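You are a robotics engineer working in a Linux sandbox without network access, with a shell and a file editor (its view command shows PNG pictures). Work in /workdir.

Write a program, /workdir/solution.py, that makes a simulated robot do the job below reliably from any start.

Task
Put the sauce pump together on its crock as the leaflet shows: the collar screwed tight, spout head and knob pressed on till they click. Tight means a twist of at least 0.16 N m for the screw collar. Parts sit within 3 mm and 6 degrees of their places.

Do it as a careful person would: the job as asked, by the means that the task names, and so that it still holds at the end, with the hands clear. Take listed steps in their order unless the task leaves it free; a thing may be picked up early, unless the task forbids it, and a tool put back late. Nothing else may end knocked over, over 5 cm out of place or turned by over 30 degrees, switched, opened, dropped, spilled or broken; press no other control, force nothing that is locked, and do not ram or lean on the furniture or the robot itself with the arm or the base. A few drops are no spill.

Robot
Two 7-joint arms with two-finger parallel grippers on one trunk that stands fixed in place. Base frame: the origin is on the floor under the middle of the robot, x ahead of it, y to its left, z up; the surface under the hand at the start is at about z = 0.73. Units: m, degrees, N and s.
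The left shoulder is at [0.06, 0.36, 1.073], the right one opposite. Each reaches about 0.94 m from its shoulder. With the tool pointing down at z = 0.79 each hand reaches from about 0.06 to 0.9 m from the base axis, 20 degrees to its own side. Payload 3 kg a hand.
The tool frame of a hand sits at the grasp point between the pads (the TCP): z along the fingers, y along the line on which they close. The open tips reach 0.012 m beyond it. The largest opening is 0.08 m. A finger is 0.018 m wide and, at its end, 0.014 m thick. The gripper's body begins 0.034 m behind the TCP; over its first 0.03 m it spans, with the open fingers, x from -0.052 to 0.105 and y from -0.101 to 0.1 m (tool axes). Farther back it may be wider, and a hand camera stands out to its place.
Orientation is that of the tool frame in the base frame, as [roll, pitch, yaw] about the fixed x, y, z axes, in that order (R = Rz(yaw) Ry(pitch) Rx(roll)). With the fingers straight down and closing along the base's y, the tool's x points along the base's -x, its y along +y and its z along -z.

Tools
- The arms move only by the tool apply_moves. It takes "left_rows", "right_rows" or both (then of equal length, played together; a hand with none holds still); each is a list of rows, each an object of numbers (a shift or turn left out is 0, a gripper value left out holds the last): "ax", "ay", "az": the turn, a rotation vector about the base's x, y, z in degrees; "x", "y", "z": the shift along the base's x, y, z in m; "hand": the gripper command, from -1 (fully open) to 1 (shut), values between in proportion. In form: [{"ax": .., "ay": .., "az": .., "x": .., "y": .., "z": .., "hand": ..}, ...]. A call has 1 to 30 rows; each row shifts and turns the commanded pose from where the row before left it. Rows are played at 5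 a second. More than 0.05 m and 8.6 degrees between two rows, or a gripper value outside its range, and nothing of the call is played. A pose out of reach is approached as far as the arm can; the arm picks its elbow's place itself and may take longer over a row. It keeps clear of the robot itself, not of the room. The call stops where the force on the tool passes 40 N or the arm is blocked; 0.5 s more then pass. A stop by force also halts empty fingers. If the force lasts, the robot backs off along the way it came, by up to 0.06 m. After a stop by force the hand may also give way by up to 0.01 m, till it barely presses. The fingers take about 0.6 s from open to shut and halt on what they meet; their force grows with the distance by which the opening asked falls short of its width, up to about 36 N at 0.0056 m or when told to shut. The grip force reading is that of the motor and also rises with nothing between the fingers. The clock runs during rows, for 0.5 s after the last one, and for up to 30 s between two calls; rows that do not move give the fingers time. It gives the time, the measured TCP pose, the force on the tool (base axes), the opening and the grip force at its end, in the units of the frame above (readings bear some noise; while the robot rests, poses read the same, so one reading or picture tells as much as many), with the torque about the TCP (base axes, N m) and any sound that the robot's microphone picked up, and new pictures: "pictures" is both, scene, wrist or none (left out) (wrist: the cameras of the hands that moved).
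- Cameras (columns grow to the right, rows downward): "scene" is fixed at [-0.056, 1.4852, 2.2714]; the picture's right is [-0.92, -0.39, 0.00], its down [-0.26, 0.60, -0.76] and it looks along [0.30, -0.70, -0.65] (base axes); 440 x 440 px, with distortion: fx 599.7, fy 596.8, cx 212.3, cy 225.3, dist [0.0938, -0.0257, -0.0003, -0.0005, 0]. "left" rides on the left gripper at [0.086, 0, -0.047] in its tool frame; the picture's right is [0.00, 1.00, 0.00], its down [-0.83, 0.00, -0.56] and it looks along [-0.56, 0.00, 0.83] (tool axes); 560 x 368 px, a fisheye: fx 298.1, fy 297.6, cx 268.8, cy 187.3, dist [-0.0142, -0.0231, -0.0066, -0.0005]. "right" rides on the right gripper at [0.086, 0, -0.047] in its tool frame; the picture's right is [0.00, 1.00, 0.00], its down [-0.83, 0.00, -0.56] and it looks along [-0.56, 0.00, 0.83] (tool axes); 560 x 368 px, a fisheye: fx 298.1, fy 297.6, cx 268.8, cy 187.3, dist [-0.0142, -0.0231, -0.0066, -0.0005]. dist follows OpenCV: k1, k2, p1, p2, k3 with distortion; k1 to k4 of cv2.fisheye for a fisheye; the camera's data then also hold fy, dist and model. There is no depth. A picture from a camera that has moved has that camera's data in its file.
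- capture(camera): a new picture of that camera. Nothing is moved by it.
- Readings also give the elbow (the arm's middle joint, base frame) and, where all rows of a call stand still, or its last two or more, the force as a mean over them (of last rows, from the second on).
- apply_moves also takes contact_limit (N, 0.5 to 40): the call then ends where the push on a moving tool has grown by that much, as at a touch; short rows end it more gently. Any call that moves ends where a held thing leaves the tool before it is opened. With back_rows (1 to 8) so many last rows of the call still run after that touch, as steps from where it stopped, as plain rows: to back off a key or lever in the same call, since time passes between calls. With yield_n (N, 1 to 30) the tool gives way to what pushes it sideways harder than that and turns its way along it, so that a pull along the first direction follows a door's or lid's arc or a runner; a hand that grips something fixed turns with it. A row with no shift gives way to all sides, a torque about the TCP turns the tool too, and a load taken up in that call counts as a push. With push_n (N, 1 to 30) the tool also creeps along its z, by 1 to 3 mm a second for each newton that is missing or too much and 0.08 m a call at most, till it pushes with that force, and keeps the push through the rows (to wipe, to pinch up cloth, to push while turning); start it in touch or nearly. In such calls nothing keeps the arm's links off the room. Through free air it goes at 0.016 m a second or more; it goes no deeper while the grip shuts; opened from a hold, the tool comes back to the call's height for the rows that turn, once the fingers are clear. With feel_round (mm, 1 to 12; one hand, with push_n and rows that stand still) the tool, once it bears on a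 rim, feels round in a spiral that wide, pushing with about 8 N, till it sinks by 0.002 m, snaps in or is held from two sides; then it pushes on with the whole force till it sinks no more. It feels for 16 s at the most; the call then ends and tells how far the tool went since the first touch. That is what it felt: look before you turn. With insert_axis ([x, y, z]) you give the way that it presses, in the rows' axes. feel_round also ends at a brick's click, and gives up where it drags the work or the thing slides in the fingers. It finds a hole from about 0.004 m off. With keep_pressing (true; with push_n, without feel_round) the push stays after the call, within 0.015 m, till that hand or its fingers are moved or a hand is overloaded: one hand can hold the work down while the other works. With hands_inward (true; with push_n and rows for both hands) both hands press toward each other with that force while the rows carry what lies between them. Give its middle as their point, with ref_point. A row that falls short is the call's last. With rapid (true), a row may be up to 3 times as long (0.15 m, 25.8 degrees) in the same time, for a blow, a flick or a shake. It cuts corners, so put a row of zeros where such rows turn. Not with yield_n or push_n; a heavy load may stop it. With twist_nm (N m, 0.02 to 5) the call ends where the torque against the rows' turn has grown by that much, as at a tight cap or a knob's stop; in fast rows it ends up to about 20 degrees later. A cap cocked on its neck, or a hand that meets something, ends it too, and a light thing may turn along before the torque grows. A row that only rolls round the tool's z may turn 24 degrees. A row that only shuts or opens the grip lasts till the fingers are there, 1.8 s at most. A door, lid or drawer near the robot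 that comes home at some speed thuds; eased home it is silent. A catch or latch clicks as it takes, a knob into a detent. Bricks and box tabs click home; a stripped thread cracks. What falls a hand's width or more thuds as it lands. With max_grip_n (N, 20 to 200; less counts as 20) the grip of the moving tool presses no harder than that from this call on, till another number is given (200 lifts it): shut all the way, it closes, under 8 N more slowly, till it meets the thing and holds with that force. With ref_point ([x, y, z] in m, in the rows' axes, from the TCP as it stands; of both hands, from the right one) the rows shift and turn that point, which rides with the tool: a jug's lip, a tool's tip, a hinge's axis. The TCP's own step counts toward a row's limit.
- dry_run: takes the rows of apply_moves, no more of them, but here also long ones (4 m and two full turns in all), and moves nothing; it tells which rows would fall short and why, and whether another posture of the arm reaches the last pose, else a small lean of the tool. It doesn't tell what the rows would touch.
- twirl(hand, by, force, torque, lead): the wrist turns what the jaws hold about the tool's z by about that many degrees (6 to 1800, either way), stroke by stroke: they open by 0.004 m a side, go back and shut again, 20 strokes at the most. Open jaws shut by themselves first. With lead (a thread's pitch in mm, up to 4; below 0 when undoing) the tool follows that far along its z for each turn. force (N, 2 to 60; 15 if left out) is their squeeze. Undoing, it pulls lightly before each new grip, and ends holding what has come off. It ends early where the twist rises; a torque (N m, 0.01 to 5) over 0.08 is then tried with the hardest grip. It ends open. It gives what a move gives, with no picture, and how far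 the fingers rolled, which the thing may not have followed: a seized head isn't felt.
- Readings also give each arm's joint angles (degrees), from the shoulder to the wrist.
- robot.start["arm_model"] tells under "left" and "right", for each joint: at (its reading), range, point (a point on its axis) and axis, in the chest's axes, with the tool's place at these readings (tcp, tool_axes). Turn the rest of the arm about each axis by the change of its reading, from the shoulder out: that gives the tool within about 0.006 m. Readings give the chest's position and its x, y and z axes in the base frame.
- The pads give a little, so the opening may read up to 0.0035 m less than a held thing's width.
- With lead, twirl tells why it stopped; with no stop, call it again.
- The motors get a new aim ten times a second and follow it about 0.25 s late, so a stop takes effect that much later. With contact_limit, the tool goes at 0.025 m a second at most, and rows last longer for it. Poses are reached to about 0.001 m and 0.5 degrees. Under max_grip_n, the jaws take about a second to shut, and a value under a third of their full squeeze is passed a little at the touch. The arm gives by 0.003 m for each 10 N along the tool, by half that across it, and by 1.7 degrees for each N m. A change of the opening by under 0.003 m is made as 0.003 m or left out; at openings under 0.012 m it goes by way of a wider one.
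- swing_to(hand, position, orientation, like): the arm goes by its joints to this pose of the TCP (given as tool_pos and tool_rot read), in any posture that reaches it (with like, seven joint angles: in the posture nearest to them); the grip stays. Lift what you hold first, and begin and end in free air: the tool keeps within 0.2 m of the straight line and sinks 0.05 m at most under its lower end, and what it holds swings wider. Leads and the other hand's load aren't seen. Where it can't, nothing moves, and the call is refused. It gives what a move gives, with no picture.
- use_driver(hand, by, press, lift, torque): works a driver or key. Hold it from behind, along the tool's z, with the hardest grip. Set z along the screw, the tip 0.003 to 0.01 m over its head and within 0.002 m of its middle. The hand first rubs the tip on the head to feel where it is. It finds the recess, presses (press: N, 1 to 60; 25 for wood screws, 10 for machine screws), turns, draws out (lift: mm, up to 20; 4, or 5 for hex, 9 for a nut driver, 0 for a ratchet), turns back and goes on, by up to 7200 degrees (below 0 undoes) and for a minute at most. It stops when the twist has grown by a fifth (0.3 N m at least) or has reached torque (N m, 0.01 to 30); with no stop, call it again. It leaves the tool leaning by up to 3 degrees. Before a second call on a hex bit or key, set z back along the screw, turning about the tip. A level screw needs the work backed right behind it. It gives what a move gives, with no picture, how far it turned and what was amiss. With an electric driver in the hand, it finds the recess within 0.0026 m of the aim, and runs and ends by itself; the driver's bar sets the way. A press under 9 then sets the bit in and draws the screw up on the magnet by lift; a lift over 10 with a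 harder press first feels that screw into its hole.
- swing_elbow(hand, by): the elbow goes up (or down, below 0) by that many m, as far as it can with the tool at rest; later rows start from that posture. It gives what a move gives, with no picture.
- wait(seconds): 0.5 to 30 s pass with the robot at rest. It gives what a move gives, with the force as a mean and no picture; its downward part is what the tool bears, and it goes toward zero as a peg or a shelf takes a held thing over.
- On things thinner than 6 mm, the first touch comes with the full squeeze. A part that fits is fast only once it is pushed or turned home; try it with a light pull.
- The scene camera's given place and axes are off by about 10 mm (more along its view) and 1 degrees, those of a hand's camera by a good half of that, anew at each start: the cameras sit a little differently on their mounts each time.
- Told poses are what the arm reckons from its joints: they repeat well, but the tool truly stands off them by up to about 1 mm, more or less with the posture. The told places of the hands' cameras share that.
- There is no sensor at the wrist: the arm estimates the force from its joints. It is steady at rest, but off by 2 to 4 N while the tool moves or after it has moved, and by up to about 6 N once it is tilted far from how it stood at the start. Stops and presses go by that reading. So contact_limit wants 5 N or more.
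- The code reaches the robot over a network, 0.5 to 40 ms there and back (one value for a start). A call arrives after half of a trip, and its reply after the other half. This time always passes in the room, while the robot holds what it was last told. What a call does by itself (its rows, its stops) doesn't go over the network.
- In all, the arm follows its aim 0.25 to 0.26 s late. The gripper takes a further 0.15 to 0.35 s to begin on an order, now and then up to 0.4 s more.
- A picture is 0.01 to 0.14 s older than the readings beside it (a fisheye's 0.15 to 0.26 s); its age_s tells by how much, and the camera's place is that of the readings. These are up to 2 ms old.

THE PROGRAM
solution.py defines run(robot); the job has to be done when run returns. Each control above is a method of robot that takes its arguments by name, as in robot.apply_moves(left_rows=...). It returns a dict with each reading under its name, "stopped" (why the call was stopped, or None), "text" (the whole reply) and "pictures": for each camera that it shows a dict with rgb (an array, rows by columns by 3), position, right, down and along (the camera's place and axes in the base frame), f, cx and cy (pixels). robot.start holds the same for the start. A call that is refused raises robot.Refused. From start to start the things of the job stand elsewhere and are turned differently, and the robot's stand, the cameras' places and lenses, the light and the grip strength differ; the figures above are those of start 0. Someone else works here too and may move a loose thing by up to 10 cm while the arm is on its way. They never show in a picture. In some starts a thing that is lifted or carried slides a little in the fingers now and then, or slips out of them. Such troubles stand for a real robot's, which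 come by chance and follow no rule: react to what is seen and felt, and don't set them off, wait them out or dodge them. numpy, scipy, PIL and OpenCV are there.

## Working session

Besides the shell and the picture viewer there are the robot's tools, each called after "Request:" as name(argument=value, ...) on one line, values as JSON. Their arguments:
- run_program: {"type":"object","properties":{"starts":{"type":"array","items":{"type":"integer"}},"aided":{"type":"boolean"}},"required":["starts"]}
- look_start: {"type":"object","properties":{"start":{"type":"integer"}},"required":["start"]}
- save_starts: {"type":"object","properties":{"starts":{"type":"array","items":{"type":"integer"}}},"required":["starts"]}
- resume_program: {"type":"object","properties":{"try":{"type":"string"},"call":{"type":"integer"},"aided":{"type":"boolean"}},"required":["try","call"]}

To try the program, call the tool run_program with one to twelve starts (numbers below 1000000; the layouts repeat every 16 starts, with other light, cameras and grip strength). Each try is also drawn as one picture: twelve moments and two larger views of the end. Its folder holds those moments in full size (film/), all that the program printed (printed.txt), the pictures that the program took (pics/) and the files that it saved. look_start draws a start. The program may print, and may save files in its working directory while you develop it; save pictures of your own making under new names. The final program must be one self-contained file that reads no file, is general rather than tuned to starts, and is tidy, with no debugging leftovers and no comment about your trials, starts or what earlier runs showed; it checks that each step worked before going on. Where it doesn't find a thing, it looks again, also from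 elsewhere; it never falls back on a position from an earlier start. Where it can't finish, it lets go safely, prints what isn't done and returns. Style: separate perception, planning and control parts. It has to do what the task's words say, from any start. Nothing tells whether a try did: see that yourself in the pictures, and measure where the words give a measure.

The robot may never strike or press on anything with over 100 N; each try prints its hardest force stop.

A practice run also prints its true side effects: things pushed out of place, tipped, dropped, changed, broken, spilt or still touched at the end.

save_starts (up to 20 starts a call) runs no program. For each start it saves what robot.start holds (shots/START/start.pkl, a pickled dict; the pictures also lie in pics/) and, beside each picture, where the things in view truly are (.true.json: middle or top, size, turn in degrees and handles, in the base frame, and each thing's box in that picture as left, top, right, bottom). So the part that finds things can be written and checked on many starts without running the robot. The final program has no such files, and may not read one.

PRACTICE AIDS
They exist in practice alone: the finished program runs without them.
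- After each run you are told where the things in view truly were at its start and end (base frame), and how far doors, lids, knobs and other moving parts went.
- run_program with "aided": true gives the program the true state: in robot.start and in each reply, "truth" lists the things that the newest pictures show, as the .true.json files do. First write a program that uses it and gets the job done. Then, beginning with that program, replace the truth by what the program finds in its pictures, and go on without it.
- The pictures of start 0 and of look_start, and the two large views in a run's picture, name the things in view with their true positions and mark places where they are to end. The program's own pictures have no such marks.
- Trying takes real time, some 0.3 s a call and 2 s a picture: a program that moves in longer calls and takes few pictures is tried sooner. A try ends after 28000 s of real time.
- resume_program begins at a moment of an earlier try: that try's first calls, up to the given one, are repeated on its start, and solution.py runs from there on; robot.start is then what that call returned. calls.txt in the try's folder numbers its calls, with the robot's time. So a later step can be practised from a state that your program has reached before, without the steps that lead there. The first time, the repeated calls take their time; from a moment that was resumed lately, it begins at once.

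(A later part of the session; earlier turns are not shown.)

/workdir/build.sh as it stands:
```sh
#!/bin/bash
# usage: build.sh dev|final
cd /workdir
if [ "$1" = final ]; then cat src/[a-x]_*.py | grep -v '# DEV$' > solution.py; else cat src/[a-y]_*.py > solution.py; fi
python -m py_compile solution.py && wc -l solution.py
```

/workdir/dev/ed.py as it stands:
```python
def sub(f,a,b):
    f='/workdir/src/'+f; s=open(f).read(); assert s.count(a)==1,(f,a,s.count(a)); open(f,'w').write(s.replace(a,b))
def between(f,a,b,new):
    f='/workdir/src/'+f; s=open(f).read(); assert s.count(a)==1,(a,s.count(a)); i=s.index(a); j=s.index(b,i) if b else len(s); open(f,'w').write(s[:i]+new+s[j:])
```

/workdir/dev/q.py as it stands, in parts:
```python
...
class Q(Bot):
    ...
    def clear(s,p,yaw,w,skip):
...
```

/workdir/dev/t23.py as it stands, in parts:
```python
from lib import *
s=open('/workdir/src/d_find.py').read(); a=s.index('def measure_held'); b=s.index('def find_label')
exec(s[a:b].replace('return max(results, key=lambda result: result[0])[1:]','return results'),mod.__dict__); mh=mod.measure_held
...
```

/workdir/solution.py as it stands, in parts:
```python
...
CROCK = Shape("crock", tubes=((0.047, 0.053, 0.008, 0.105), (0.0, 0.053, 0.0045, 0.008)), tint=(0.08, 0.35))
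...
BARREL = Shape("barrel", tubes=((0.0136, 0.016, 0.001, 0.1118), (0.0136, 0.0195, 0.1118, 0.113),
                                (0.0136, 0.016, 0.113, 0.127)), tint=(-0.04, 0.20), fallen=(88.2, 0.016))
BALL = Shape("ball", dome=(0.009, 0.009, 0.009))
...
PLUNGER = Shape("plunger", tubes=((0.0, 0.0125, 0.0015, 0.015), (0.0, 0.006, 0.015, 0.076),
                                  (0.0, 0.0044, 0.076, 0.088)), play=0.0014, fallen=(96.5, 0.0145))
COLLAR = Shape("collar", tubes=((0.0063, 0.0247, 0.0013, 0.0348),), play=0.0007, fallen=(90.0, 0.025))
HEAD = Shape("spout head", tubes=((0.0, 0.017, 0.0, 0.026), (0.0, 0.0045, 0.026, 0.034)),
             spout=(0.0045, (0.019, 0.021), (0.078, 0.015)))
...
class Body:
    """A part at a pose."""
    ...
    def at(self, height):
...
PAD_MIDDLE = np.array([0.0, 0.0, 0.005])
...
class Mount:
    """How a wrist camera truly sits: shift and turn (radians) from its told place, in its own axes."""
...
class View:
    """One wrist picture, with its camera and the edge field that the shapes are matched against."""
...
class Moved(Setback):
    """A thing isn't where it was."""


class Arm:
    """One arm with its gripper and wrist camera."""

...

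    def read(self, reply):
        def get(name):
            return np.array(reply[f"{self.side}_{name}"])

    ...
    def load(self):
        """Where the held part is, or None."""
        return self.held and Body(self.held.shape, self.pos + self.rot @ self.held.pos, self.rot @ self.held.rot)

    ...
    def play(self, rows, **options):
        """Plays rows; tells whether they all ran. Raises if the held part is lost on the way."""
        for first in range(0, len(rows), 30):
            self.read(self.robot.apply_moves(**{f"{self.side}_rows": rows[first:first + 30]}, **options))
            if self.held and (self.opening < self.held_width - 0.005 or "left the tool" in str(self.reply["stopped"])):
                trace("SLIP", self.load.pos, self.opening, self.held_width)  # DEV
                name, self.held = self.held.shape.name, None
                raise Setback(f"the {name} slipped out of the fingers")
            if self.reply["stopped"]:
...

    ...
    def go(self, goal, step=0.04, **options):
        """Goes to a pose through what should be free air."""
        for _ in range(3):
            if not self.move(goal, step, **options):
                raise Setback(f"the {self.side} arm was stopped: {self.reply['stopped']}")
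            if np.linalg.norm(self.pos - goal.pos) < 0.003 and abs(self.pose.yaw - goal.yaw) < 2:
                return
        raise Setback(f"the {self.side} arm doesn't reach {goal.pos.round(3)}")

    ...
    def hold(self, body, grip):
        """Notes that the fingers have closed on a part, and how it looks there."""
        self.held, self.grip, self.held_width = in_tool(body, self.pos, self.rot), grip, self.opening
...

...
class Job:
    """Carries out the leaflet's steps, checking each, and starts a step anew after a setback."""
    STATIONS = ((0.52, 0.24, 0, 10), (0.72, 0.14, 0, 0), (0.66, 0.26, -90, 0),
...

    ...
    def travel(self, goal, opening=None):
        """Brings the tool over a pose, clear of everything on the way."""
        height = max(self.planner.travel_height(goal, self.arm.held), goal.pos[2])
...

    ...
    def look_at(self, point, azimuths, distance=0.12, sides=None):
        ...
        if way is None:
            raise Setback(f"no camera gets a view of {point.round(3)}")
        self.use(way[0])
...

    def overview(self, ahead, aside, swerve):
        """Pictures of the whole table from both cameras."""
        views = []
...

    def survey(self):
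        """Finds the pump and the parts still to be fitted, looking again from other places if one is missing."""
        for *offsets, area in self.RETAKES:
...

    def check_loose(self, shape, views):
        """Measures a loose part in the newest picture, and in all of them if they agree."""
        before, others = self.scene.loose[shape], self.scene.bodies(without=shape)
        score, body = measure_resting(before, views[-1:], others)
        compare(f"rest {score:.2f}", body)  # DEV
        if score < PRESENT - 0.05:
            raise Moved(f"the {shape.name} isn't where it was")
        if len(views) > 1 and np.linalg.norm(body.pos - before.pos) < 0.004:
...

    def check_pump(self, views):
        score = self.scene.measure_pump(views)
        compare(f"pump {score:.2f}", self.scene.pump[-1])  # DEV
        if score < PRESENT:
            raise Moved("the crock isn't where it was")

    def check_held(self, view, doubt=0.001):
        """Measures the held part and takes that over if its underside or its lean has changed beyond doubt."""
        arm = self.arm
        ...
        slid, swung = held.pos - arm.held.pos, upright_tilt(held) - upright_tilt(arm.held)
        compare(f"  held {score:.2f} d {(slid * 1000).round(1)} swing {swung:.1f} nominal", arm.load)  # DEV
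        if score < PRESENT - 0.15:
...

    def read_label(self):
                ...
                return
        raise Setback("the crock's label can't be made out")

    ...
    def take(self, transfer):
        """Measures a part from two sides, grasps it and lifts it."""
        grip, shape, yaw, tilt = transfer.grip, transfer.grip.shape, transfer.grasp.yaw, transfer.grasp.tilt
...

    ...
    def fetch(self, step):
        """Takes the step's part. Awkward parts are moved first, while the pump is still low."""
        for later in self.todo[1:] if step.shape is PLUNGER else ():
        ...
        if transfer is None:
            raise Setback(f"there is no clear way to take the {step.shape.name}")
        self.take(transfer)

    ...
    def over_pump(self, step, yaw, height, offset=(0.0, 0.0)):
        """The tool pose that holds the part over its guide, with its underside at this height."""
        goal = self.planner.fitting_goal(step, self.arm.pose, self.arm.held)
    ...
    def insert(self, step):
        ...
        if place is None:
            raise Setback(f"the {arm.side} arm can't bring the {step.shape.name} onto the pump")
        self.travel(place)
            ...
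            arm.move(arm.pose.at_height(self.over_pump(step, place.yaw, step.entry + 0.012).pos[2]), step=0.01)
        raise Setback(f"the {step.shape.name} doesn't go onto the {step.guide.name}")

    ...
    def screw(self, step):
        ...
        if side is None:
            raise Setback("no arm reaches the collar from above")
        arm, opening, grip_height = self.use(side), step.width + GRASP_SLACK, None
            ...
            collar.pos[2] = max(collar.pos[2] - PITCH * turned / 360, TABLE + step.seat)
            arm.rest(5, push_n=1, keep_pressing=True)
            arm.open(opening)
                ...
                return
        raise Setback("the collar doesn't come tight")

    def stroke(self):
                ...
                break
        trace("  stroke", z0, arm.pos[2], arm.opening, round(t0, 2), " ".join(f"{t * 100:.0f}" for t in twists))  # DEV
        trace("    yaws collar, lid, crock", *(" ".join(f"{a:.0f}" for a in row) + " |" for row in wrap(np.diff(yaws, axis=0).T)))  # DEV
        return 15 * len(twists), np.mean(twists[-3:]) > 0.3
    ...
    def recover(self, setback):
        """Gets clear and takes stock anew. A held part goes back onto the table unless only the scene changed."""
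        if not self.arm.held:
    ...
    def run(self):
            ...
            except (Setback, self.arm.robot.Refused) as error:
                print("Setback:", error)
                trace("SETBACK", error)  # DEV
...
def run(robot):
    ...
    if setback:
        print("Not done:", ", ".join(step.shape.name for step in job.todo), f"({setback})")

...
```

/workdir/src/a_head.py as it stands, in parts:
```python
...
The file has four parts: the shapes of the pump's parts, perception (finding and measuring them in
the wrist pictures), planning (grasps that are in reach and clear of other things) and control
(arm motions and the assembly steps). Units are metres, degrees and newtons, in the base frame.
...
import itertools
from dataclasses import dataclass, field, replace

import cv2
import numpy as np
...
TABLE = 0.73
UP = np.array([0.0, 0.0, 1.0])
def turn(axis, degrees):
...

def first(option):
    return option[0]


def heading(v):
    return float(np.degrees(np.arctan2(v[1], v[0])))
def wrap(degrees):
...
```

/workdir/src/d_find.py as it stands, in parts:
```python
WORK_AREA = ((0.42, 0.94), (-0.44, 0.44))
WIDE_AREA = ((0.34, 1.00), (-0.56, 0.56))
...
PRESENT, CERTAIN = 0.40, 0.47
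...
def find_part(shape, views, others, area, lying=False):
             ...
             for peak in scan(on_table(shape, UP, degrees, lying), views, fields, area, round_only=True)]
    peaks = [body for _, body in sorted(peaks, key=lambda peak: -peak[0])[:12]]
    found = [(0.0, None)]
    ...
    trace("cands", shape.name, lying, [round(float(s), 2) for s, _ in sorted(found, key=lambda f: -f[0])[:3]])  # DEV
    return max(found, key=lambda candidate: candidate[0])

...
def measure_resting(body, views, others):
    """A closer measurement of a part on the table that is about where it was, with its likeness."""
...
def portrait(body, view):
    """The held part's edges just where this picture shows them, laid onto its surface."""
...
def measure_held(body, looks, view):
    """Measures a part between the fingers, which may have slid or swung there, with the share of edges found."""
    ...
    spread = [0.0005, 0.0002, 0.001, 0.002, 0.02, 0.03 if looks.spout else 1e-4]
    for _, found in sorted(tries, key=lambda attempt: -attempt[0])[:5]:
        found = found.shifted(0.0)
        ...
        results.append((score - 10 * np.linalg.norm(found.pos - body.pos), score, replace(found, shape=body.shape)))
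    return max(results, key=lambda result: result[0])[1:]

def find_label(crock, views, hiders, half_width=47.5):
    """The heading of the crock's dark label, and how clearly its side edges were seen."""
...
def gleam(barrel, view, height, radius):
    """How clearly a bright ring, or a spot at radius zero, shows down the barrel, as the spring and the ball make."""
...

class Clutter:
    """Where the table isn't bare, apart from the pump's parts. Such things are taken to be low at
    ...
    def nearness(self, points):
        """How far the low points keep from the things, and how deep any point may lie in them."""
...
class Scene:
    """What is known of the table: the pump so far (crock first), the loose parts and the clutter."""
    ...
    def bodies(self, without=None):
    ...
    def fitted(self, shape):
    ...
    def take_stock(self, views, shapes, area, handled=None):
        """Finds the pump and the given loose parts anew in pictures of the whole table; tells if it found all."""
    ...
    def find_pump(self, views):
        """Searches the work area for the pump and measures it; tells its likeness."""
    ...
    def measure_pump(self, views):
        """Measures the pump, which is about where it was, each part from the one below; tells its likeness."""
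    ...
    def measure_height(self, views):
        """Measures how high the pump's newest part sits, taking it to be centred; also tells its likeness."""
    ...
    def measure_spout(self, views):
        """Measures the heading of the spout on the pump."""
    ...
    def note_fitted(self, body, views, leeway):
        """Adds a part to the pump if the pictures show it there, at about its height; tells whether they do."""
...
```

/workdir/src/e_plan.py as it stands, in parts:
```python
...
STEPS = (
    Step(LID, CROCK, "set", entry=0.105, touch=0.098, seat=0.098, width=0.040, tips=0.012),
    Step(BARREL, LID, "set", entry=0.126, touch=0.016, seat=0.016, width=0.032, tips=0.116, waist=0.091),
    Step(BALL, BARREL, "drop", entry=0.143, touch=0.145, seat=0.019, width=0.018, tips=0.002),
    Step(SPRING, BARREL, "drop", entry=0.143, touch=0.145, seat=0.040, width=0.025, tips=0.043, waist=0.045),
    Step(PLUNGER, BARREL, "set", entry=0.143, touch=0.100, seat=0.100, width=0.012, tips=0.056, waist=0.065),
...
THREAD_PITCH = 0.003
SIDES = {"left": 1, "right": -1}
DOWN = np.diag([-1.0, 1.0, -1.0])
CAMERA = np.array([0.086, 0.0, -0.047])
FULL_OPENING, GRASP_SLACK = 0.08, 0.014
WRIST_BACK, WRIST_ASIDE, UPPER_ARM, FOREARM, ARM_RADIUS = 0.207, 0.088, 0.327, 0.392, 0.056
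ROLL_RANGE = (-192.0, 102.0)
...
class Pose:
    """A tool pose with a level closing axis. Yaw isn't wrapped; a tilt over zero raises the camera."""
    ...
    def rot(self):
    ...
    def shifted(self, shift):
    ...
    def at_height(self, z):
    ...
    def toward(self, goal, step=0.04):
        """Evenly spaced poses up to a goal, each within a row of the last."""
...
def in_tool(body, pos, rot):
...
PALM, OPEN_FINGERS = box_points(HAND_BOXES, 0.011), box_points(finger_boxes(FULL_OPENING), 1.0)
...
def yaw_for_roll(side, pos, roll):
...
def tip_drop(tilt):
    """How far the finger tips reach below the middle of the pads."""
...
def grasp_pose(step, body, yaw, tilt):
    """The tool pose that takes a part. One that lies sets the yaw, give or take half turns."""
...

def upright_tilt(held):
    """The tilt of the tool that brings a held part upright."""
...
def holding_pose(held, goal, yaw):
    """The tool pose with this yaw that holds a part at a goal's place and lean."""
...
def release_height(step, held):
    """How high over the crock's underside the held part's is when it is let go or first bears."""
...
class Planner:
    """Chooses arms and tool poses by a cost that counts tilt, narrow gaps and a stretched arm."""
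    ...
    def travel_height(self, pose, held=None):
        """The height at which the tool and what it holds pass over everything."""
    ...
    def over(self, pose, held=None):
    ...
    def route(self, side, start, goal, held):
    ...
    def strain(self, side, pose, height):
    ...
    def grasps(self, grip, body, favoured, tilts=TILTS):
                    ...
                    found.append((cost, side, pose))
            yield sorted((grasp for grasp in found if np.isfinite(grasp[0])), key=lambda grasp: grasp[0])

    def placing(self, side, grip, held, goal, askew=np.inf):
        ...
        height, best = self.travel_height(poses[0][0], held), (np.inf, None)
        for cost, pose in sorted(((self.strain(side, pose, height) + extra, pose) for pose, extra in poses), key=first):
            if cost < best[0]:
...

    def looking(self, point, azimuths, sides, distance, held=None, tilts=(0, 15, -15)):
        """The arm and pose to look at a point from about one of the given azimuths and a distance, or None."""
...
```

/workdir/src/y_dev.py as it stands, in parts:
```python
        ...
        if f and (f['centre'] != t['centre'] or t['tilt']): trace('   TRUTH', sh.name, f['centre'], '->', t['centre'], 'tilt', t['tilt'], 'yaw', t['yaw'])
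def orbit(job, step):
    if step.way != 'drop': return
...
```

```bash
cd /workdir; sed -n 10,15p runs/004_start13/printed.txt | cut -c1-1200; grep -rhn "would fall short" runs/*/printed.txt | head -3 | cut -c1-900
```

```text
 35.3 pos [0.4965, 0.0856, 1.1156] rot [-160.8, -13.2, -111.4] F [-0.9, -0.6, 0.4] T [0.09, -0.09, 0.07] w 0.04 0.0 stop None
 37.2 pos [0.4965, 0.0856, 1.1156] rot [-160.8, -13.2, -111.4] F [-1.0, -0.6, 0.5] T [0.08, -0.1, 0.07] w 0.02 0.1 stop None
 39.3 pos [0.4965, 0.0856, 1.1156] rot [-160.8, -13.2, -111.4] F [-1.1, -0.7, 0.4] T [0.09, -0.1, 0.08] w 0.0 34.0 stop None
{'stopped': None, 'text': 'left hand would fall short: row 1, 2, 3 (row 1: joint 2, 7 at its end (1 is at the shoulder); short by 0.107 m and 1.0 degrees; no clear posture reaches the last pose from here)', 'left hand would fall short': 'row 1, 2, 3 (row 1: joint 2, 7 at its end (1 is at the shoulder); short by 0.107 m and 1.0 degrees; no clear posture reaches the last pose from here)'}
{'stopped': None, 'text': 'every row is in reach', 'every row is in reach': ''}
{'stopped': None, 'text': "time_s: 41.1\nleft_tool_pos: [0.5042, 0.0847, 1.1131]\nleft_tool_rot: [-160.9, -13.2, -110.9]\nleft_force: [-3.4, -1.0, 1.4]\nleft_ft_torque: [0.16, -0.3, 0.04]\nleft_grip_width: 0.0\nleft_grip_force: 34.2\nleft_joint angles: [132.5, -98.3, -59.1, 129.6, -87.1, 98.3, -208.9]\nleft_elbow: [0.3281, 0.5472, 1.069]\nleft hand out of reach, approached as far as the arm can: row 1 (row 1: joint 2, 7 at its end (1 is at the shoulder); short by 0.03 m and 1.0 degrees)\nright_tool_pos: [0.5005, -0.3001, 1.1006]\nright_tool_rot: [-179.9, -0.2, 179.9]\nright_force: [1.9, 0.9, 3.2]\nright_ft_torque: [-0.11, 0.06, 0.07]\nright_grip_width: 0.0801\nright_grip_force: 0.1\nright_joint angles: [-11.0, -20.0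, 17.2, 134.4, 6.3, 65.0, 2.7]\nright_elbow: [0.031, -0.3297, 1.3969]\nleft joints allow a turn about the tool's z of: [0.0, -330.0]\nchest position: [0.0001, -0.0001, 1.0728]\nchest axes: [[1.0, 0.0, -0.0001], [0.0, 1.0, 0.0], [0.0001, 0.0, 1.0]]", 'time_s': 41.1, 'left_tool_pos': [0.5042, 0.0847, 1.1131], 'left_tool_rot': [-160.9, -13.2, -110.9], 'left_force': [-3.4, -1.0, 1.4], 'left_ft_torque': [0.16, -0.3, 0.04], 'left_grip_width': 0.0, 'left_grip_force': 34.2, 'lef
13:{'stopped': None, 'text': 'left hand would fall short: row 1, 2, 3 (row 1: joint 2, 7 at its end (1 is at the shoulder); short by 0.107 m and 1.0 degrees; no clear posture reaches the last pose from here)', 'left hand would fall short': 'row 1, 2, 3 (row 1: joint 2, 7 at its end (1 is at the shoulder); short by 0.107 m and 1.0 degrees; no clear posture reaches the last pose from here)'}
```

```bash
cd /workdir; cp -r src /tmp/src_backup_0900; cd dev; python - <<'EOF'
from ed import *
import re
sub('a_head.py','''def first(option):
    return option[0]


''','')
sub('a_head.py','''from dataclasses import dataclass, field, replace
''','''from dataclasses import dataclass, field, replace
from operator import itemgetter
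''')
s=open('/workdir/src/e_plan.py').read().replace('key=first','key=itemgetter(0)').replace('key=lambda grasp: grasp[0]','key=itemgetter(0)'); open('/workdir/src/e_plan.py','w').write(s)
s=open('/workdir/src/d_find.py').read().replace('key=lambda candidate: candidate[0]','key=itemgetter(0)').replace('key=lambda result: result[0]','key=itemgetter(0)').replace('key=lambda peak: -peak[0]','key=itemgetter(0), reverse=True').replace('key=lambda attempt: -attempt[0]','key=itemgetter(0), reverse=True'); open('/workdir/src/d_find.py','w').write(s)
between('e_plan.py','    def looking(',None,'''    def looking(self, point, azimuths, sides, distance, tilts):
        """The arm and pose to look at a point from about one of the given azimuths and a distance, or None."""
        options, heights = [], {tilt: self.travel_height(Pose(point, 0.0, tilt)) for tilt in tilts}
        for side, azimuth, swerve, tilt, nearer in itertools.product(
                sides, azimuths, (0, 20, -20, 45, -45, 90, -90, 135, -135), tilts, (0.0, min(distance, 0.04))):
            yaw = yaw_for_roll(side, point, -45)
            pose = Pose(point, yaw + wrap(azimuth + swerve - 180 - yaw), tilt)
            pose = pose.shifted(-pose.rot @ CAMERA - (distance - nearer) * turn("z", pose.yaw)[:, 0])
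            pose = pose.at_height(max(heights[tilt], point[2] + 0.04))
            cost = self.strain(side, pose, pose.pos[2]) + abs(swerve) / 2 + abs(tilt) + 200 * nearer
            if np.isfinite(cost):
                depth = self.scene.clutter.nearness(pose.pos + PALM @ pose.rot.T)[1]
                options.append((cost + 1000 * depth + 12 * (side != sides[0]), side, pose))
        return min(options, key=itemgetter(0))[1:] if options else None
''')
EOF
cat > /workdir/src/f_ctrl.py <<'EOF'


# ======================================================================================
# Control
# ======================================================================================

class Setback(Exception):
    """Something went otherwise than planned, perhaps on the way to a pose."""

    def __init__(self, reason, pose=None):
        super().__init__(reason)
        self.pose = pose


class Moved(Setback):
    """A thing isn't where it was."""


def as_rows(steps):
    return [dict(zip(("x", "y", "z", "ax", "ay", "az"), map(float, step))) for step in steps]


def hand_command(opening):
    return 1 - 2 * min(opening, FULL_OPENING) / FULL_OPENING


class Arm:
    """One arm with its gripper and wrist camera."""

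    def __init__(self, robot, side):
        self.robot, self.side, self.mount = robot, side, Mount()
        self.held = None    # the part between the fingers, in the tool frame
        self.grip, self.held_width, self.held_looks = None, 0.0, None
        self.sounds = []
        self.read(robot.start)

    def read(self, reply):
        def get(name):
            return np.array(reply[f"{self.side}_{name}"])

        self.pos, self.rot = get("tool_pos"), Rotation.from_euler("xyz", get("tool_rot"), degrees=True).as_matrix()
        self.force, self.torque, self.opening = get("force"), get("ft_torque"), float(get("grip_width"))
        self.roll, self.reply = get("joint angles")[6], reply
        self.sounds += [line for line in reply.get("text", "").splitlines() if line.startswith("heard")]

    @property
    def pose(self):
        level, about = self.rot @ DOWN, yaw_for_roll(self.side, self.pos, self.roll)
        tilt = np.degrees(np.arctan2(-level[2, 0], level[2, 2]))
        return Pose(self.pos, about + wrap(heading(level[:, 1]) - 90 - about), tilt)

    @property
    def load(self):
        """Where the held part is, or None."""
        return self.held and Body(self.held.shape, self.pos + self.rot @ self.held.pos, self.rot @ self.held.rot)

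    @property
    def clicked(self):
        return any("snap" in line or "click" in line for line in self.sounds)

    def steps_through(self, poses):
        """The shifts and turns that lead from the present pose through the given ones."""
        return np.array([np.r_[b.pos - a.pos, Rotation.from_matrix(b.rot @ a.rot.T).as_rotvec(degrees=True)]
                         for a, b in zip([self] + poses, poses)])

    def reaches(self, poses):
        """Asks the robot whether the arm could go through at most thirty poses."""
        reply = self.robot.dry_run(**{f"{self.side}_rows": as_rows(self.steps_through(poses))})
        return "fall short" not in reply["text"]

    def play(self, rows, **options):
        """Plays rows; tells whether they all ran. Raises if the held part is lost on the way."""
        for start in range(0, len(rows), 30):
            self.read(self.robot.apply_moves(**{f"{self.side}_rows": rows[start:start + 30]}, **options))
            if self.held and (self.opening < self.held_width - 0.005 or "left the tool" in str(self.reply["stopped"])):
                trace("SLIP", self.load.pos, self.opening, self.held_width)  # DEV
                name, self.held = self.held.shape.name, None
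                raise Setback(f"the {name} slipped out of the fingers")
            if self.reply["stopped"]:
                return False
        return True

    def move(self, goal, step=0.04, via=(), opening=None, **options):
        """Goes to a pose, straight or by way of others; tells whether nothing stopped it."""
        corners = [self.pose, *via, goal]
        steps = self.steps_through([pose for a, b in zip(corners, corners[1:]) for pose in a.toward(b, step)])
        counts = 1 + (np.linalg.norm(steps[:, 3:], axis=1) / 8.5).astype(int)
        rows = as_rows(np.repeat(steps / counts[:, None], counts, axis=0))
        if opening is not None and not self.held:
            rows[0]["hand"] = hand_command(opening)
        return self.play(rows, **options)

    def go(self, goal, step=0.04, via=(), **options):
        """Goes to a pose through what should be free air."""
        for attempt in range(3):
            if not self.move(goal, step, () if attempt else via, **options):
                raise Setback(f"the {self.side} arm was stopped: {self.reply['stopped']}", goal)
            if np.linalg.norm(self.pos - goal.pos) < 0.003 and abs(self.pose.yaw - goal.yaw) < 2:
                return
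        raise Setback(f"the {self.side} arm doesn't reach {goal.pos.round(3)}", goal)

    def rest(self, rows=2, **options):
        self.play([{"x": 0.0}] * rows, **options)

    def shut(self, width):
        """Closes the fingers on something that should be this wide."""
        self.play([{"hand": 1.0}])
        if abs(self.opening - width + 0.001) > 0.0035:
            raise Setback(f"the fingers closed to {self.opening:.4f} m instead of {width} m")

    def open(self, opening):
        self.held = None
        self.play([{"hand": hand_command(opening)}])

    def hold(self, body, grip):
        """Notes that the fingers have closed on a part, and how it looks there."""
        self.held, self.grip, self.held_width = in_tool(body, self.pos, self.rot), grip, self.opening
        self.held_looks = portrait(body, self.look())

    def look(self):
        self.rest(pictures="wrist")
        note_view(self)  # DEV
        return View(self.reply["pictures"][self.side], self.mount, self.pos, self.rot, self.opening, self.load)

    def snap(self, depth):
        """Presses down, at most so deep, till something clicks, then eases the push; tells whether it clicked."""
        rest, start, pressed = self.force, self.pos[2], 0.0
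        while not self.clicked and pressed < 0.018 and start - self.pos[2] < depth:
            push = self.force - rest
            if push[2] > 30 or np.hypot(*push[:2]) > 12:
                break
            self.play([{"z": -0.001}])
            pressed += 0.001
        trace("  snap", self.sounds, round(pressed, 3), round(start - self.pos[2], 4), round(depth, 4), rest, self.force)  # DEV
        self.play([{"z": float(pressed - (start - self.pos[2])) / 4}] * 4)
        return self.clicked

    def stroke(self, free, most):
        """Turns the gripped collar clockwise, pressing so that the lid doesn't turn along: briskly for the
        free angle, then feeling the twist. Gives the angle turned and whether the collar came tight."""
        press = {"push_n": 22, "keep_pressing": True}
        turned, twists, tight = 7.5 * int(np.clip(free, 0, most) / 7.5), [], False
        self.rest(5, **press)
        self.play([{"az": -7.5}] * round(turned / 7.5), **press)
        yaws = [true_yaws()]  # DEV
        while turned + 6 <= most and not tight:
            self.play([{"az": -6.0}], **press)
            yaws.append(true_yaws())  # DEV
            turned += 6
            twists.append(self.torque[2])
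            tight = sum(twists[-6:]) / 6 > 0.26 or sum(twists[-15:]) / 15 > 0.20
        trace("  stroke", round(free), turned, tight, self.pos[2], " ".join(f"{t * 100:.0f}" for t in twists))  # DEV
        trace("    yaws collar, lid, crock", *(" ".join(f"{a:.0f}" for a in row) + " |" for row in wrap(np.diff(yaws, axis=0).T)))  # DEV
        self.rest(5, push_n=1, keep_pressing=True)
        return turned, tight


class Job:
    """Carries out the leaflet's steps, checking each, and starts a step anew after a setback."""
    STATIONS = ((0.52, 0.24, 0, 10), (0.72, 0.14, 0, 0), (0.66, 0.26, -90, 0),
                (0.76, 0.24, -150, 0), (0.52, 0.0, 0, 10), (0.66, 0.02, 80, 0))
    RETAKES = ((0.0, 0.0, 0, WORK_AREA), (-0.04, 0.04, 20, WORK_AREA), (-0.06, 0.14, -20, WIDE_AREA))
    PROBES = np.array([(0, 0), (0, 0), (1, 0), (-1, 0), (0, 1), (0, -1), (2, 0), (-2, 0)]) * 0.0013
    OVERHEAD = 1.0
    TRIES = 5

    def __init__(self, robot):
        self.arms = {side: Arm(robot, side) for side in SIDES}
        self.arm = self.arms["right"]
        self.scene = Scene()
        self.planner = Planner(self.scene)
        self.todo = list(STEPS)
        self.relayed, self.placed, self.snapped = set(), set(), set()
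        self.handled = None     # the part last touched, which may have fallen over
        self.offered = False    # whether the present step's part has been over the pump

    # ---- getting about

    def rise(self, least=0.0):
        pose = self.arm.pose
        height = max(self.planner.travel_height(pose, self.arm.held), least)
        if pose.pos[2] < height - 0.003:
            self.arm.move(pose.at_height(min(pose.pos[2] + 0.02, height)), step=0.01)
            self.arm.move(pose.at_height(height))

    def travel(self, goal, opening=None):
        """Brings the tool over a pose, clear of everything on the way."""
        self.rise()
        arm = self.arm
        goal = self.planner.over(goal, arm.held)
        arm.go(goal, via=self.planner.route(arm.side, arm.pose, goal, arm.held), opening=opening)

    def park(self):
        self.rise(self.OVERHEAD - 0.02)
        self.travel(Pose(np.array([0.38, 0.48 * SIDES[self.arm.side], 1.08])), FULL_OPENING)

    def use(self, side):
        if side != self.arm.side:
            self.park()
            self.arm = self.arms[side]
        return self.arm

    @property
    def holder(self):
        return next((arm for arm in self.arms.values() if arm.held), None)

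    # ---- looking

    def look_at(self, point, azimuths, distance=CAMERA[0], tilts=(0, 15, -15), sides=None):
        sides = sides or sorted(SIDES, key=lambda side: side != self.arm.side)
        way = self.planner.looking(point, azimuths, sides, distance, tilts)
        if way is None:
            raise Setback(f"no camera gets a view of {point.round(3)}")
        self.use(way[0])
        self.travel(way[1], FULL_OPENING)
        return self.arm.look()

    def overview(self, ahead, aside, swerve):
        """Pictures of the whole table from both cameras."""
        views = []
        for side in sorted(SIDES, key=lambda side: side == self.arm.side):
            self.use(side)
            for x, y, yaw, tilt in self.STATIONS:
                station = np.array([x + ahead, SIDES[side] * (y + aside), self.OVERHEAD])
                self.travel(Pose(station, SIDES[side] * (yaw + swerve), tilt), FULL_OPENING)
                views.append(self.arm.look())
        return views

    def survey(self):
        """Finds the pump and the parts still to be fitted, looking again from other places if one is missing."""
        for *offsets, area in self.RETAKES:
            views, held = self.overview(*offsets), self.holder and self.holder.held.shape
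            if self.offered and not held and self.scene.find_pump(views) > PRESENT:
                self.confirm(self.todo[0])
            shapes = [step.shape for step in self.todo if step not in self.placed and step.shape is not held]
            complete = self.scene.take_stock(views, shapes, area, self.handled)
            for body in self.scene.bodies(): compare("survey", body)  # DEV
            if complete:
                self.offered = False
                return
        missing = [shape for shape in shapes if shape not in self.scene.loose] + [CROCK]
        raise Setback(f"the {missing[0].name} is nowhere to be seen")

    def check_loose(self, shape, views):
        """Measures a loose part in the newest picture, and in all of them if they agree."""
        before, others = self.scene.loose[shape], self.scene.bodies(without=shape)
        score, body = measure_resting(before, views[-1:], others)
        compare(f"rest {score:.2f}", body)  # DEV
        if score < PRESENT - 0.05:
            raise Moved(f"the {shape.name} isn't where it was")
        if len(views) > 1 and np.linalg.norm(body.pos - before.pos) < 0.004:
            body = measure_resting(body, views, others)[1]
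            compare(f"  both", body)  # DEV
        self.scene.loose[shape] = body.shifted((before.pos - body.pos) * UP)
        return self.scene.loose[shape]

    def check_pump(self, view):
        score = self.scene.measure_pump([view])
        compare(f"pump {score:.2f}", self.scene.pump[-1])  # DEV
        if score < PRESENT:
            raise Moved("the crock isn't where it was")

    def check_held(self, view, doubt=0.001):
        """Measures the held part and takes that over if its underside or its lean has changed beyond doubt."""
        arm = self.arm
        score, body = measure_held(arm.load, arm.held_looks, view)
        held = in_tool(body, arm.pos, arm.rot)
        slid, swung = held.pos - arm.held.pos, upright_tilt(held) - upright_tilt(arm.held)
        compare(f"  held {score:.2f} d {(slid * 1000).round(1)} swing {swung:.1f} nominal", arm.load)  # DEV
        if score > PRESENT - 0.05 and (abs(slid[0]) > doubt or abs(slid[2]) > 1.5 * doubt or abs(swung) > 1500 * doubt):
            arm.held = held
            compare("  ADOPTED", arm.load)  # DEV

    def read_label(self):
        """Looks at the crock's label from both sides and measures its heading; gives the pictures."""
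        views = []
        for aside in (35, -35, 125, -125):
            views.append(self.look_at(self.scene.pump[0].pos, [self.scene.label + aside], 0.18))
            self.check_pump(views[-1])
            label, clarity = find_label(self.scene.pump[0], views, self.scene.loose.values())
            trace("  label", label, round(clarity, 2), truth_label())  # DEV
            if len(views) > 1 and clarity > 0.4:
                self.scene.label = label
                return views
        raise Setback("the crock's label can't be made out")

    def confirm(self, step):
        """Looks from up to three sides whether the step's part is on the pump, and if so notes it as placed."""
        guide, views = self.scene.fitted(step.guide), []
        height = TABLE + (step.touch if step.way == "screw" else step.seat)
        body = Body(step.shape, guide.pos * [1, 1, 0] + height * UP, turn("z", self.scene.label))
        top, azimuth = body.pos * [1, 1, 0] + max(body.top, guide.top) * UP, self.arm.pose.yaw + 180
        self.rise(top[2] + 0.04)
        for aside in (0, 120, -120):
            if step.way == "drop":
                view = self.look_at(top, [azimuth + aside], 0.0, [18])
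                self.check_pump(view)
                found = shows_in_bore(body, self.scene.fitted(BARREL), view)
            else:
                views.append(self.look_at(top, [azimuth + aside]))
                found = self.scene.note_fitted(body, views, 0.003 + (step.touch - step.seat) * (step.way == "snap"))
            if found:
                self.placed.add(step)
                self.offered, self.handled = False, None
                empty_bore(self, step)  # DEV
                return True
        return False

    # ---- taking and putting down

    def bears_out(self, transfer):
        """Asks the robot whether the arm reaches along a transfer; a pose that it doesn't is shunned from now on."""
        arm, planner, body = self.use(transfer.side), self.planner, self.scene.loose[transfer.grip.shape]
        start, poses, held = planner.over(arm.pose), [], None
        for goal in (transfer.grasp, transfer.place):
            way = planner.route(arm.side, start, planner.over(goal, held), held)
            poses += [start, *way[::1 + len(way) // 10], planner.over(goal, held), goal]
            if not arm.reaches(poses):
                trace("  UNREACHED", goal)  # DEV
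                planner.shunned.append((arm.side, goal, np.inf))
                return False
            held = in_tool(body, goal.pos, goal.rot)
            start = planner.over(goal, held)
        return True

    def lower_around(self, grip, body, yaw, tilt):
        """Lowers the open fingers around a part and closes them."""
        grasp = grasp_pose(grip, body, yaw, tilt)
        for height in (headroom(body, grasp) + 0.006, 0.004, 0.0):
            self.arm.go(grasp.shifted(height * UP), step=0.004, contact_limit=9)
        self.arm.shut(grip.width)
        trace("  grip", self.arm.opening, (self.arm.pos - grasp.pos).round(4) * 1000)  # DEV

    def take(self, transfer):
        """Measures a part from two sides, grasps it and lifts it."""
        grip, shape, yaw, tilt = transfer.grip, transfer.grip.shape, transfer.grasp.yaw, transfer.grasp.tilt
        trace("TAKE", shape.name, transfer.side, round(yaw), tilt, round(transfer.cost), transfer.spot and transfer.spot.pos)  # DEV
        arm = self.use(transfer.side)
        views = [self.look_at(self.scene.loose[shape].middle, (yaw + 90, yaw - 90), 0.10, sides=[arm.side])]
        body = self.check_loose(shape, views)
        grasp = grasp_pose(grip, body, yaw, tilt)
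        self.travel(grasp, grip.width + GRASP_SLACK)
        arm.go(grasp.shifted((headroom(body, grasp) + 0.025) * UP), step=0.015)
        views.append(arm.look())
        body, self.handled = self.check_loose(shape, views), shape
        self.lower_around(grip, body, yaw, tilt)
        across = arm.rot[:, 1]
        del self.scene.loose[shape]
        arm.hold(body.shifted(across * np.dot(arm.pos - body.middle, across)), grip)
        self.rise()

    def put_down(self, spot, place):
        """Sets the held part down on a free spot of the table."""
        arm = self.arm
        self.travel(place)
        self.check_held(arm.look())
        pose = holding_pose(arm.held, spot, place.yaw)
        arm.go(pose.shifted(0.025 * UP), step=0.02)
        arm.move(pose.shifted(-0.003 * UP), step=0.002, contact_limit=7)
        self.scene.loose[spot.shape] = spot
        arm.open(arm.grip.width + GRASP_SLACK)
        self.rise()

    def set_aside(self):
        arm = self.use(self.holder.side)
        way = self.planner.setting_aside(arm.side, arm.grip, arm.held)
        if way is None:
            raise Setback(f"there is no free spot for the {arm.held.shape.name}")
        self.put_down(*way)

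    def bring_into_reach(self, step):
        """Moves a part over the table till it can well go onto the pump; gives the way to do that, or None."""
        for _ in range(12):
            transfer = self.planner.transfer(step, self.arm.side, relay=step not in self.relayed)
            if transfer is None or not transfer.spot and (step is not self.todo[0] or self.bears_out(transfer)):
                return transfer
            if transfer.spot and self.bears_out(transfer):
                self.take(transfer)
                self.put_down(transfer.spot, transfer.place)
                self.relayed.add(step)
        return None

    def fetch(self, step):
        """Takes the step's part. Awkward parts are moved first, while the pump is still low."""
        for later in self.todo[1:] if step.shape is PLUNGER else ():
            self.bring_into_reach(later)
        transfer = self.bring_into_reach(step)
        if transfer is None:
            raise Setback(f"there is no clear way to take the {step.shape.name}")
        self.take(transfer)

    # ---- fitting

    def over_pump(self, step, yaw, height, offset=(0.0, 0.0)):
        """The tool pose that holds the part over its guide, with its underside at this height."""
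        goal = self.planner.fitting_goal(step, self.arm.held)
        goal = goal.shifted(turn("z", yaw) @ [*offset, TABLE + height - goal.pos[2]])
        return holding_pose(self.arm.held, goal, yaw)

    def sight(self, doubt=0.001):
        view = self.arm.look()
        self.check_held(view, doubt)
        self.check_pump(view)

    def insert(self, step):
        """Lowers the held part into or onto the pump, probing round about if it catches on a rim, and lets go."""
        arm = self.use(self.holder.side)
        _, place = self.planner.fitting(arm.side, step, arm.held)
        if place is None:
            raise Setback(f"the {arm.side} arm can't bring the {step.shape.name} onto the pump")
        self.travel(place)
        self.offered = True
        self.sight()
        for attempt, offset in enumerate(self.PROBES):
            arm.go(self.over_pump(step, place.yaw, step.entry + 0.012), step=0.01)
            self.sight(0.0 if attempt else 0.001)
            arm.sounds.clear()
            for height in (0.006, 0.002):
                arm.move(self.over_pump(step, place.yaw, step.entry + height, offset), step=0.003, contact_limit=8)
            depth = release_height(step, arm.held)
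            goal = self.over_pump(step, place.yaw, depth - (0.0 if step.way == "drop" else 0.003), offset)
            trace("  aim", ((arm.pos - goal.pos) * 1000).round(1))  # DEV
            if arm.pos[2] - goal.pos[2] < 0.02 or arm.move(goal.shifted(0.012 * UP), step=0.004, contact_limit=8):
                arm.move(goal, step=0.002, contact_limit=8)
            height = arm.load.pos[2] - TABLE
            trace("  short", round((height - depth) * 1000, 1), arm.force, bool(arm.reply["stopped"]))  # DEV
            compare("  at", arm.load)  # DEV
            if height < depth + 0.003 and (step.way != "snap" or arm.snap(height - step.seat + 0.004)):
                self.snapped.add(step)
                arm.open(step.width + 0.010)
                return
            arm.move(arm.pose.at_height(self.over_pump(step, place.yaw, step.entry + 0.012).pos[2]), step=0.01)
        raise Setback(f"the {step.shape.name} doesn't go onto the {step.guide.name}")

    def adjust(self, step, twist):
        """Grips the pump's top part, presses it home if it hasn't clicked yet, and turns it."""
        way = self.planner.turning(step, twist, self.arm.side)
        if way is None:
            raise Setback(f"no arm reaches the {step.shape.name} on the pump")
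        side, grasp, twist = way
        trace("ADJUST", step.shape.name, side, grasp, twist)  # DEV
        arm = self.use(side)
        self.travel(grasp, step.width + GRASP_SLACK)
        self.check_pump(arm.look())
        body = self.scene.fitted(step.shape)
        self.lower_around(step, body, grasp.yaw, grasp.tilt)
        if step not in self.snapped:
            arm.sounds.clear()
            if not arm.snap(step.touch - step.seat + 0.004):
                raise Setback(f"the {step.shape.name} doesn't click")
            self.snapped.add(step)
        start = arm.pose
        for share in np.linspace(0, 1, 2 + int(abs(twist) / 45))[1:]:
            arm.move(grasp_pose(step, body, start.yaw + share * twist, start.tilt).at_height(start.pos[2]))
        arm.open(step.width + 0.010)
        self.rise()

    def align_spout(self, step):
        """Sees to it that the step's part has clicked and that the spout points over the label."""
        for _ in range(5):
            views, head = self.read_label(), self.scene.fitted(HEAD)
            views.append(self.look_at(head.at(0.05), (self.scene.label + 60, self.scene.label - 60)))
            twist = wrap(self.scene.label - self.scene.measure_spout(views))
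            compare(f"  twist {twist:.1f}", self.scene.fitted(HEAD))  # DEV
            if abs(twist) < 2.5 and step in self.snapped:
                return
            self.adjust(step, twist)
        raise Setback("the spout doesn't stay over the label")

    def screw(self, step):
        """Screws the collar down stroke by stroke, till it sits on its seat and feels tight."""
        side = self.planner.screwing()
        if side is None:
            raise Setback("no arm reaches the collar from above")
        arm, opening, grip_height, tight = self.use(side), step.width + GRASP_SLACK, None, False
        for _ in range(12):
            centre = self.scene.fitted(COLLAR).pos
            yaw = max(yaw_for_roll(side, centre, roll) for roll in (-150, 90))
            self.travel(Pose(centre, arm.pose.yaw if tight else yaw), opening)
            collar = self.follow_collar()
            left = collar.pos[2] - TABLE - step.seat
            if tight and left < 0.0015:
                return
            self.travel(Pose(collar.pos, yaw), opening)
            palm_on_rod = Pose(collar.pos, yaw).at_height(TABLE + step.entry - PALM_BEHIND)
            arm.go(palm_on_rod.shifted(0.02 * UP), step=0.015)
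            arm.go(palm_on_rod.shifted(0.008 * UP), step=0.004)
            if grip_height is None:
                arm.move(palm_on_rod.shifted(-0.004 * UP), step=0.001, contact_limit=6)
                grip_height = arm.pos[2] + 0.002
            arm.move(palm_on_rod.at_height(grip_height), step=0.002)
            arm.shut(step.width)
            turned, tight = arm.stroke(360 * (left - 0.0003) / THREAD_PITCH, 240)
            collar.pos[2] = max(collar.pos[2] - THREAD_PITCH * turned / 360, TABLE + step.seat)
            arm.open(opening)
        raise Setback("the collar doesn't come tight")

    def follow_collar(self):
        """Measures the pump anew. The collar's height is reckoned from its turns unless the picture says otherwise."""
        view = self.arm.look()
        self.check_pump(view)
        collar, (height, score) = self.scene.fitted(COLLAR), self.scene.measure_height([view])
        compare(f"  collar {score:.2f} reckoned {(collar.pos[2] - TABLE - 0.112) * 1000:.1f} seen {(height - TABLE - 0.112) * 1000:.1f}", collar)  # DEV
        if score > PRESENT and abs(height - collar.pos[2]) > 0.0016:
            collar.pos[2] = height
        return collar

    # ---- the whole job

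    def carry_out(self, step):
        if step not in self.placed:
            if not self.holder:
                if step.shape is HEAD:
                    self.read_label()
                self.snapped.discard(step)
                self.fetch(step)
            self.insert(step)
            if not self.confirm(step):
                raise Setback(f"the {step.shape.name} doesn't show on the pump")
        if step.way == "screw":
            self.screw(step)
        elif step.way == "snap":
            self.align_spout(step)

    def recover(self, setback):
        """Gets clear and takes stock anew. A held part goes back onto the table unless only the scene changed."""
        if getattr(setback, "pose", None):
            self.planner.shunned.append((self.arm.side, setback.pose, 40))
        if not self.arm.held:
            self.arm.open(self.arm.opening + 0.010)
        self.rise(self.OVERHEAD - 0.02)
        self.survey()
        if self.holder and not (isinstance(setback, Moved) and self.holder.grip is self.todo[0]):
            self.set_aside()

    def let_go(self):
        """Leaves a held part on a free spot or, failing that, on whatever is below it."""
        if self.holder and self.attempt(self.set_aside) and self.holder:
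            arm = self.use(self.holder.side)
            arm.move(arm.pose.at_height(TABLE + 0.015), step=0.004, contact_limit=8)
        self.arm.open(self.arm.opening + 0.010)

    def attempt(self, action, *arguments):
        """Runs an action; gives what went wrong, if anything."""
        try:
            action(*arguments)
        except (Setback, self.arm.robot.Refused) as setback:
            print("Setback:", setback)
            trace("SETBACK", setback)  # DEV
            self.arm.robot.capture(camera="scene"); self.arm.robot.capture(camera=self.arm.side); show_truth()  # DEV
            return setback
        return None

    def run(self):
        """Does the steps in order and gets the hands clear; gives the steps that aren't done."""
        setback, setbacks = None, 0
        while self.todo and setbacks < self.TRIES:
            if setback or not self.scene.pump:
                setback = self.attempt(self.recover, setback)
            setback = setback or self.attempt(self.carry_out, self.todo[0])
            setbacks = setbacks + 1 if setback else 0
            if not setback:
                self.todo.pop(0)
        self.attempt(self.let_go)
        self.attempt(self.park)
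        return self.todo


def run(robot):
    robot = recorded(robot)  # DEV
    left = Job(robot).run()
    print("Not done: " + ", ".join(step.shape.name for step in left) if left else "The pump is put together.")
EOF
cd /workdir/dev; python - <<'EOF'
from ed import *
sub('e_plan.py','''FULL_OPENING, GRASP_SLACK = 0.08, 0.014
''','''FULL_OPENING, GRASP_SLACK, PALM_BEHIND = 0.08, 0.014, 0.034
''')
sub('e_plan.py','''def upright_tilt(held):''','''def headroom(body, grasp):
    """How far over a grasp the tool is when the finger tips are level with the part's top."""
    return body.top - grasp.pos[2] + PAD_MIDDLE[2] + tip_drop(grasp.tilt)


def upright_tilt(held):''')
sub('d_find.py','''class Clutter:''','''def shows_in_bore(body, barrel, view):
    """Tells whether the ball's highlight or the spring's top coil shows down the barrel."""
    score = gleam(barrel, view, *((0.028, 0.0) if body.shape is BALL else (0.100, 0.0116)))
    trace("  bore", body.shape.name, "ball", round(gleam(barrel, view, 0.028, 0.0), 3), "spring", round(gleam(barrel, view, 0.100, 0.0116), 3))  # DEV
    return score > -9


class Clutter:''')
between('y_dev.py','def orbit(',None,'''def empty_bore(job, step):
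    if step.shape is not BARREL: return
    b = job.scene.fitted(BARREL); view = job.look_at(b.at(BARREL.height), [job.arm.pose.yaw + 180], 0.0, [18]); job.check_pump(view)
    shows_in_bore(b, job.scene.fitted(BARREL), view)
''')
EOF
cd /workdir; ./build.sh dev; python -m pyflakes solution.py 2>&1 | head; cat dev/t13.py >/dev/null; cd dev; (timeout 550 python t13.py 0 > /tmp/t13_0.txt 2>&1 & timeout 550 python t13.py 1 > /tmp/t13_1.txt 2>&1; wait); cat /tmp/t13_0.txt /tmp/t13_1.txt
```

```text
1881 solution.py
python3.13: No module named pyflakes
start0 | lid l+5 c8 | barr r+0 c4 | ball r-13 c72 | spri r+0 c0 | plun r+0 c0 | coll r-5 c8 | spou r+0 c3 | knob l-5 c13 8
start2 | lid l+0 c0 | barr r-16 c28 | ball l+0 c4 | spri l+0 c0 | plun r-10 c19 | coll l+0 c4 | spou r-10 c19 | knob l+0 c5 15
start4 | lid l+0 c1 | barr l+5 c7 | ball l+0 c1 | spri l-16 c24 | plun l+0 c3 | coll l+0 c4 | spou r-16 c24 | knob l-5 c16 17
start6 | lid l+0 c0 | barr l-10 c14 | ball r-5 c9 | spri l-5 c42 | spou l-10 c47 RELAY pin early | plun l+0 c20 | coll l+0 c0 | spou l+0 c3 | knob l+0 c1 44
start8 | lid l+0 c0 | barr r+0 c5 | ball r+0 c0 | spri r+0 c0 | plun r+0 c1 | coll r+0 c0 | spou r+0 c6 | knob r+0 c1 6
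start10 | lid l+0 c0 | barr r+0 c4 | ball r+0 c3 | spri r+0 c0 | plun r+0 c0 | coll r+0 c0 | spou r-5 c35 | knob l-5 c14 21
start12 | lid l+0 c0 | barr l-5 c8 | ball l+0 c0 | spri r+0 c10 | plun l+0 c4 | coll l+0 c0 | spou l+0 c4 | knob l+0 c1 8
start15 | lid l+0 c0 | barr r+0 c4 | ball r+0 c3 | spri r+0 c1 | plun r+5 c8 | coll r+0 c0 | spou r+5 c23 | knob r+0 c0 13
start1 | lid l+0 c0 | barr l+0 c0 | ball l+0 c10 | spri l+0 c0 | knob l-5 c30 RELAY early | plun l+0 c1 | coll l+0 c0 | spou l+25 c64 | knob l+5 c8 28
start3 | lid l+0 c2 | barr l+0 c0 | ball r-10 c14 | spri l+0 c5 | plun l+0 c0 | coll l+0 c0 | spou r-10 c18 | knob l+0 c4 18
start5 | lid l+0 c4 | barr r+0 c4 | ball r-5 c6 | spri r+0 c0 | plun r+0 c0 | coll r+0 c0 | spou r-16 c27 | knob r+0 c0 30
start7 | lid l+0 c2 | barr l+0 c0 | ball r+0 c4 | spri r+0 c0 | plun r+0 c9 | coll r+0 c0 | spou r+0 c2 | knob l+0 c5 7
start9 | lid l+0 c0 | barr r+0 c4 | ball r+0 c2 | spri r+0 c0 | plun r+0 c0 | coll r+5 c7 | spou r+10 c12 | knob r+0 c1 10
start11 | lid l+0 c0 | barr r+0 c4 | ball r+0 c0 | spri r+0 c0 | plun r+0 c0 | coll r+0 c0 | spou r+0 c2 | knob l+10 c24 13
start14 | lid l+0 c0 | barr l+0 c0 | ball l+0 c0 | spri r-10 c16 | spou l+5 c118 RELAY pin early | plun r+5 c9 | coll l+0 c4 | spou l+0 c12 | knob l+0 c1 52
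```

Request:
run_program(starts=[1,2], aided=true)

```text
start 1: the program ran to its end; ended at 765 s after 435 calls; force stops 0; side effects: none; picture: runs/021_start1/film.png
truly, at the start (base frame, m): sauce crock middle [0.696, 0.151, 0.782], turned 68.0 degrees; crock lid middle [0.557, 0.255, 0.744], turned 0.0 degrees; pump barrel middle [0.713, 0.034, 0.794], turned 87.0 degrees; valve ball middle [0.666, -0.113, 0.739], turned 160.0 degrees; pump spring middle [0.577, -0.2, 0.76], turned 42.0 degrees; pump plunger middle [0.566, 0.077, 0.774], turned -84.0 degrees; screw collar middle [0.537, 0.142, 0.747], turned 12.0 degrees; spout head middle [0.811, 0.024, 0.747], turned -123.0 degrees; push knob middle [0.827, 0.216, 0.74], turned -122.0 degrees; large tier middle [0.61, -0.297, 0.743], turned -90.0 degrees; crank grip middle [0.65, 0.425, 0.752], turned -90.0 degrees; small parts board middle [0.6, -0.087, 0.742], turned -90.0 degrees; fountain basin middle [0.78, -0.282, 0.745], turned -90.0 degrees; crank nut middle [0.72, 0.425, 0.741], turned -90.0 degrees; tier spacer middle [0.59, -0.427, 0.738], turned -90.0 degrees; churn crank middle [0.6, 0.535, 0.753], turned -90.0 degrees
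truly, at the end (base frame, m): sauce crock middle [0.697, 0.149, 0.782], turned 65.0 degrees; crock lid middle [0.697, 0.149, 0.842], turned -10.0 degrees; pump plunger middle [0.696, 0.148, 0.874], turned -132.0 degrees; screw collar middle [0.697, 0.149, 0.86], turned 17.0 degrees; spout head middle [0.726, 0.136, 0.923], turned 67.0 degrees; push knob middle [0.696, 0.148, 0.942], turned -140.0 degrees; tier spacer middle [0.59, -0.507, 0.738], turned -90.0 degrees; tier spacer middle [0.59, -0.427, 0.738], turned -90.0 degrees; churn crank middle [0.6, 0.535, 0.753], turned -90.0 degrees; crank grip middle [0.65, 0.425, 0.752], turned -90.0 degrees; large tier middle [0.61, -0.297, 0.743], turned -90.0 degrees
The pump is put together.

start 2: the program ran to its end; ended at 672 s after 395 calls; force stops 0; side effects: none; picture: runs/021_start2/film.png
truly, at the start (base frame, m): sauce crock middle [0.761, 0.058, 0.782], turned 141.0 degrees; crock lid middle [0.77, 0.22, 0.744], turned -114.0 degrees; pump barrel middle [0.845, -0.075, 0.794], turned 61.0 degrees; valve ball middle [0.56, 0.072, 0.739], turned -13.0 degrees; pump spring middle [0.67, -0.105, 0.76], turned 134.0 degrees; pump plunger middle [0.786, -0.19, 0.774], turned 71.0 degrees; screw collar middle [0.582, 0.177, 0.747], turned -108.0 degrees; spout head middle [0.729, -0.149, 0.747], turned 172.0 degrees; push knob middle [0.559, -0.015, 0.74], turned 25.0 degrees; small parts board middle [0.6, -0.137, 0.742], turned -90.0 degrees; large tier middle [0.61, -0.347, 0.743], turned -90.0 degrees; crank grip middle [0.65, 0.375, 0.752], turned -90.0 degrees; crank nut middle [0.72, 0.375, 0.741], turned -90.0 degrees; tier spacer middle [0.59, -0.477, 0.738], turned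 -90.0 degrees; fountain basin middle [0.78, -0.332, 0.745], turned -90.0 degrees
truly, at the end (base frame, m): sauce crock middle [0.765, 0.055, 0.782], turned 128.0 degrees; crock lid middle [0.765, 0.055, 0.842], turned -152.0 degrees; pump plunger middle [0.765, 0.055, 0.874], turned 22.0 degrees; screw collar middle [0.765, 0.055, 0.859], turned -135.0 degrees; spout head middle [0.791, 0.075, 0.924], turned 128.0 degrees; push knob middle [0.765, 0.055, 0.942], turned -22.0 degrees; tier spacer middle [0.59, -0.477, 0.738], turned -90.0 degrees; churn crank middle [0.6, 0.485, 0.753], turned -90.0 degrees; tier spacer middle [0.59, -0.557, 0.738], turned -90.0 degrees; large tier middle [0.61, -0.347, 0.743], turned -90.0 degrees; crank grip middle [0.65, 0.375, 0.752], turned -90.0 degrees
The pump is put together.
```

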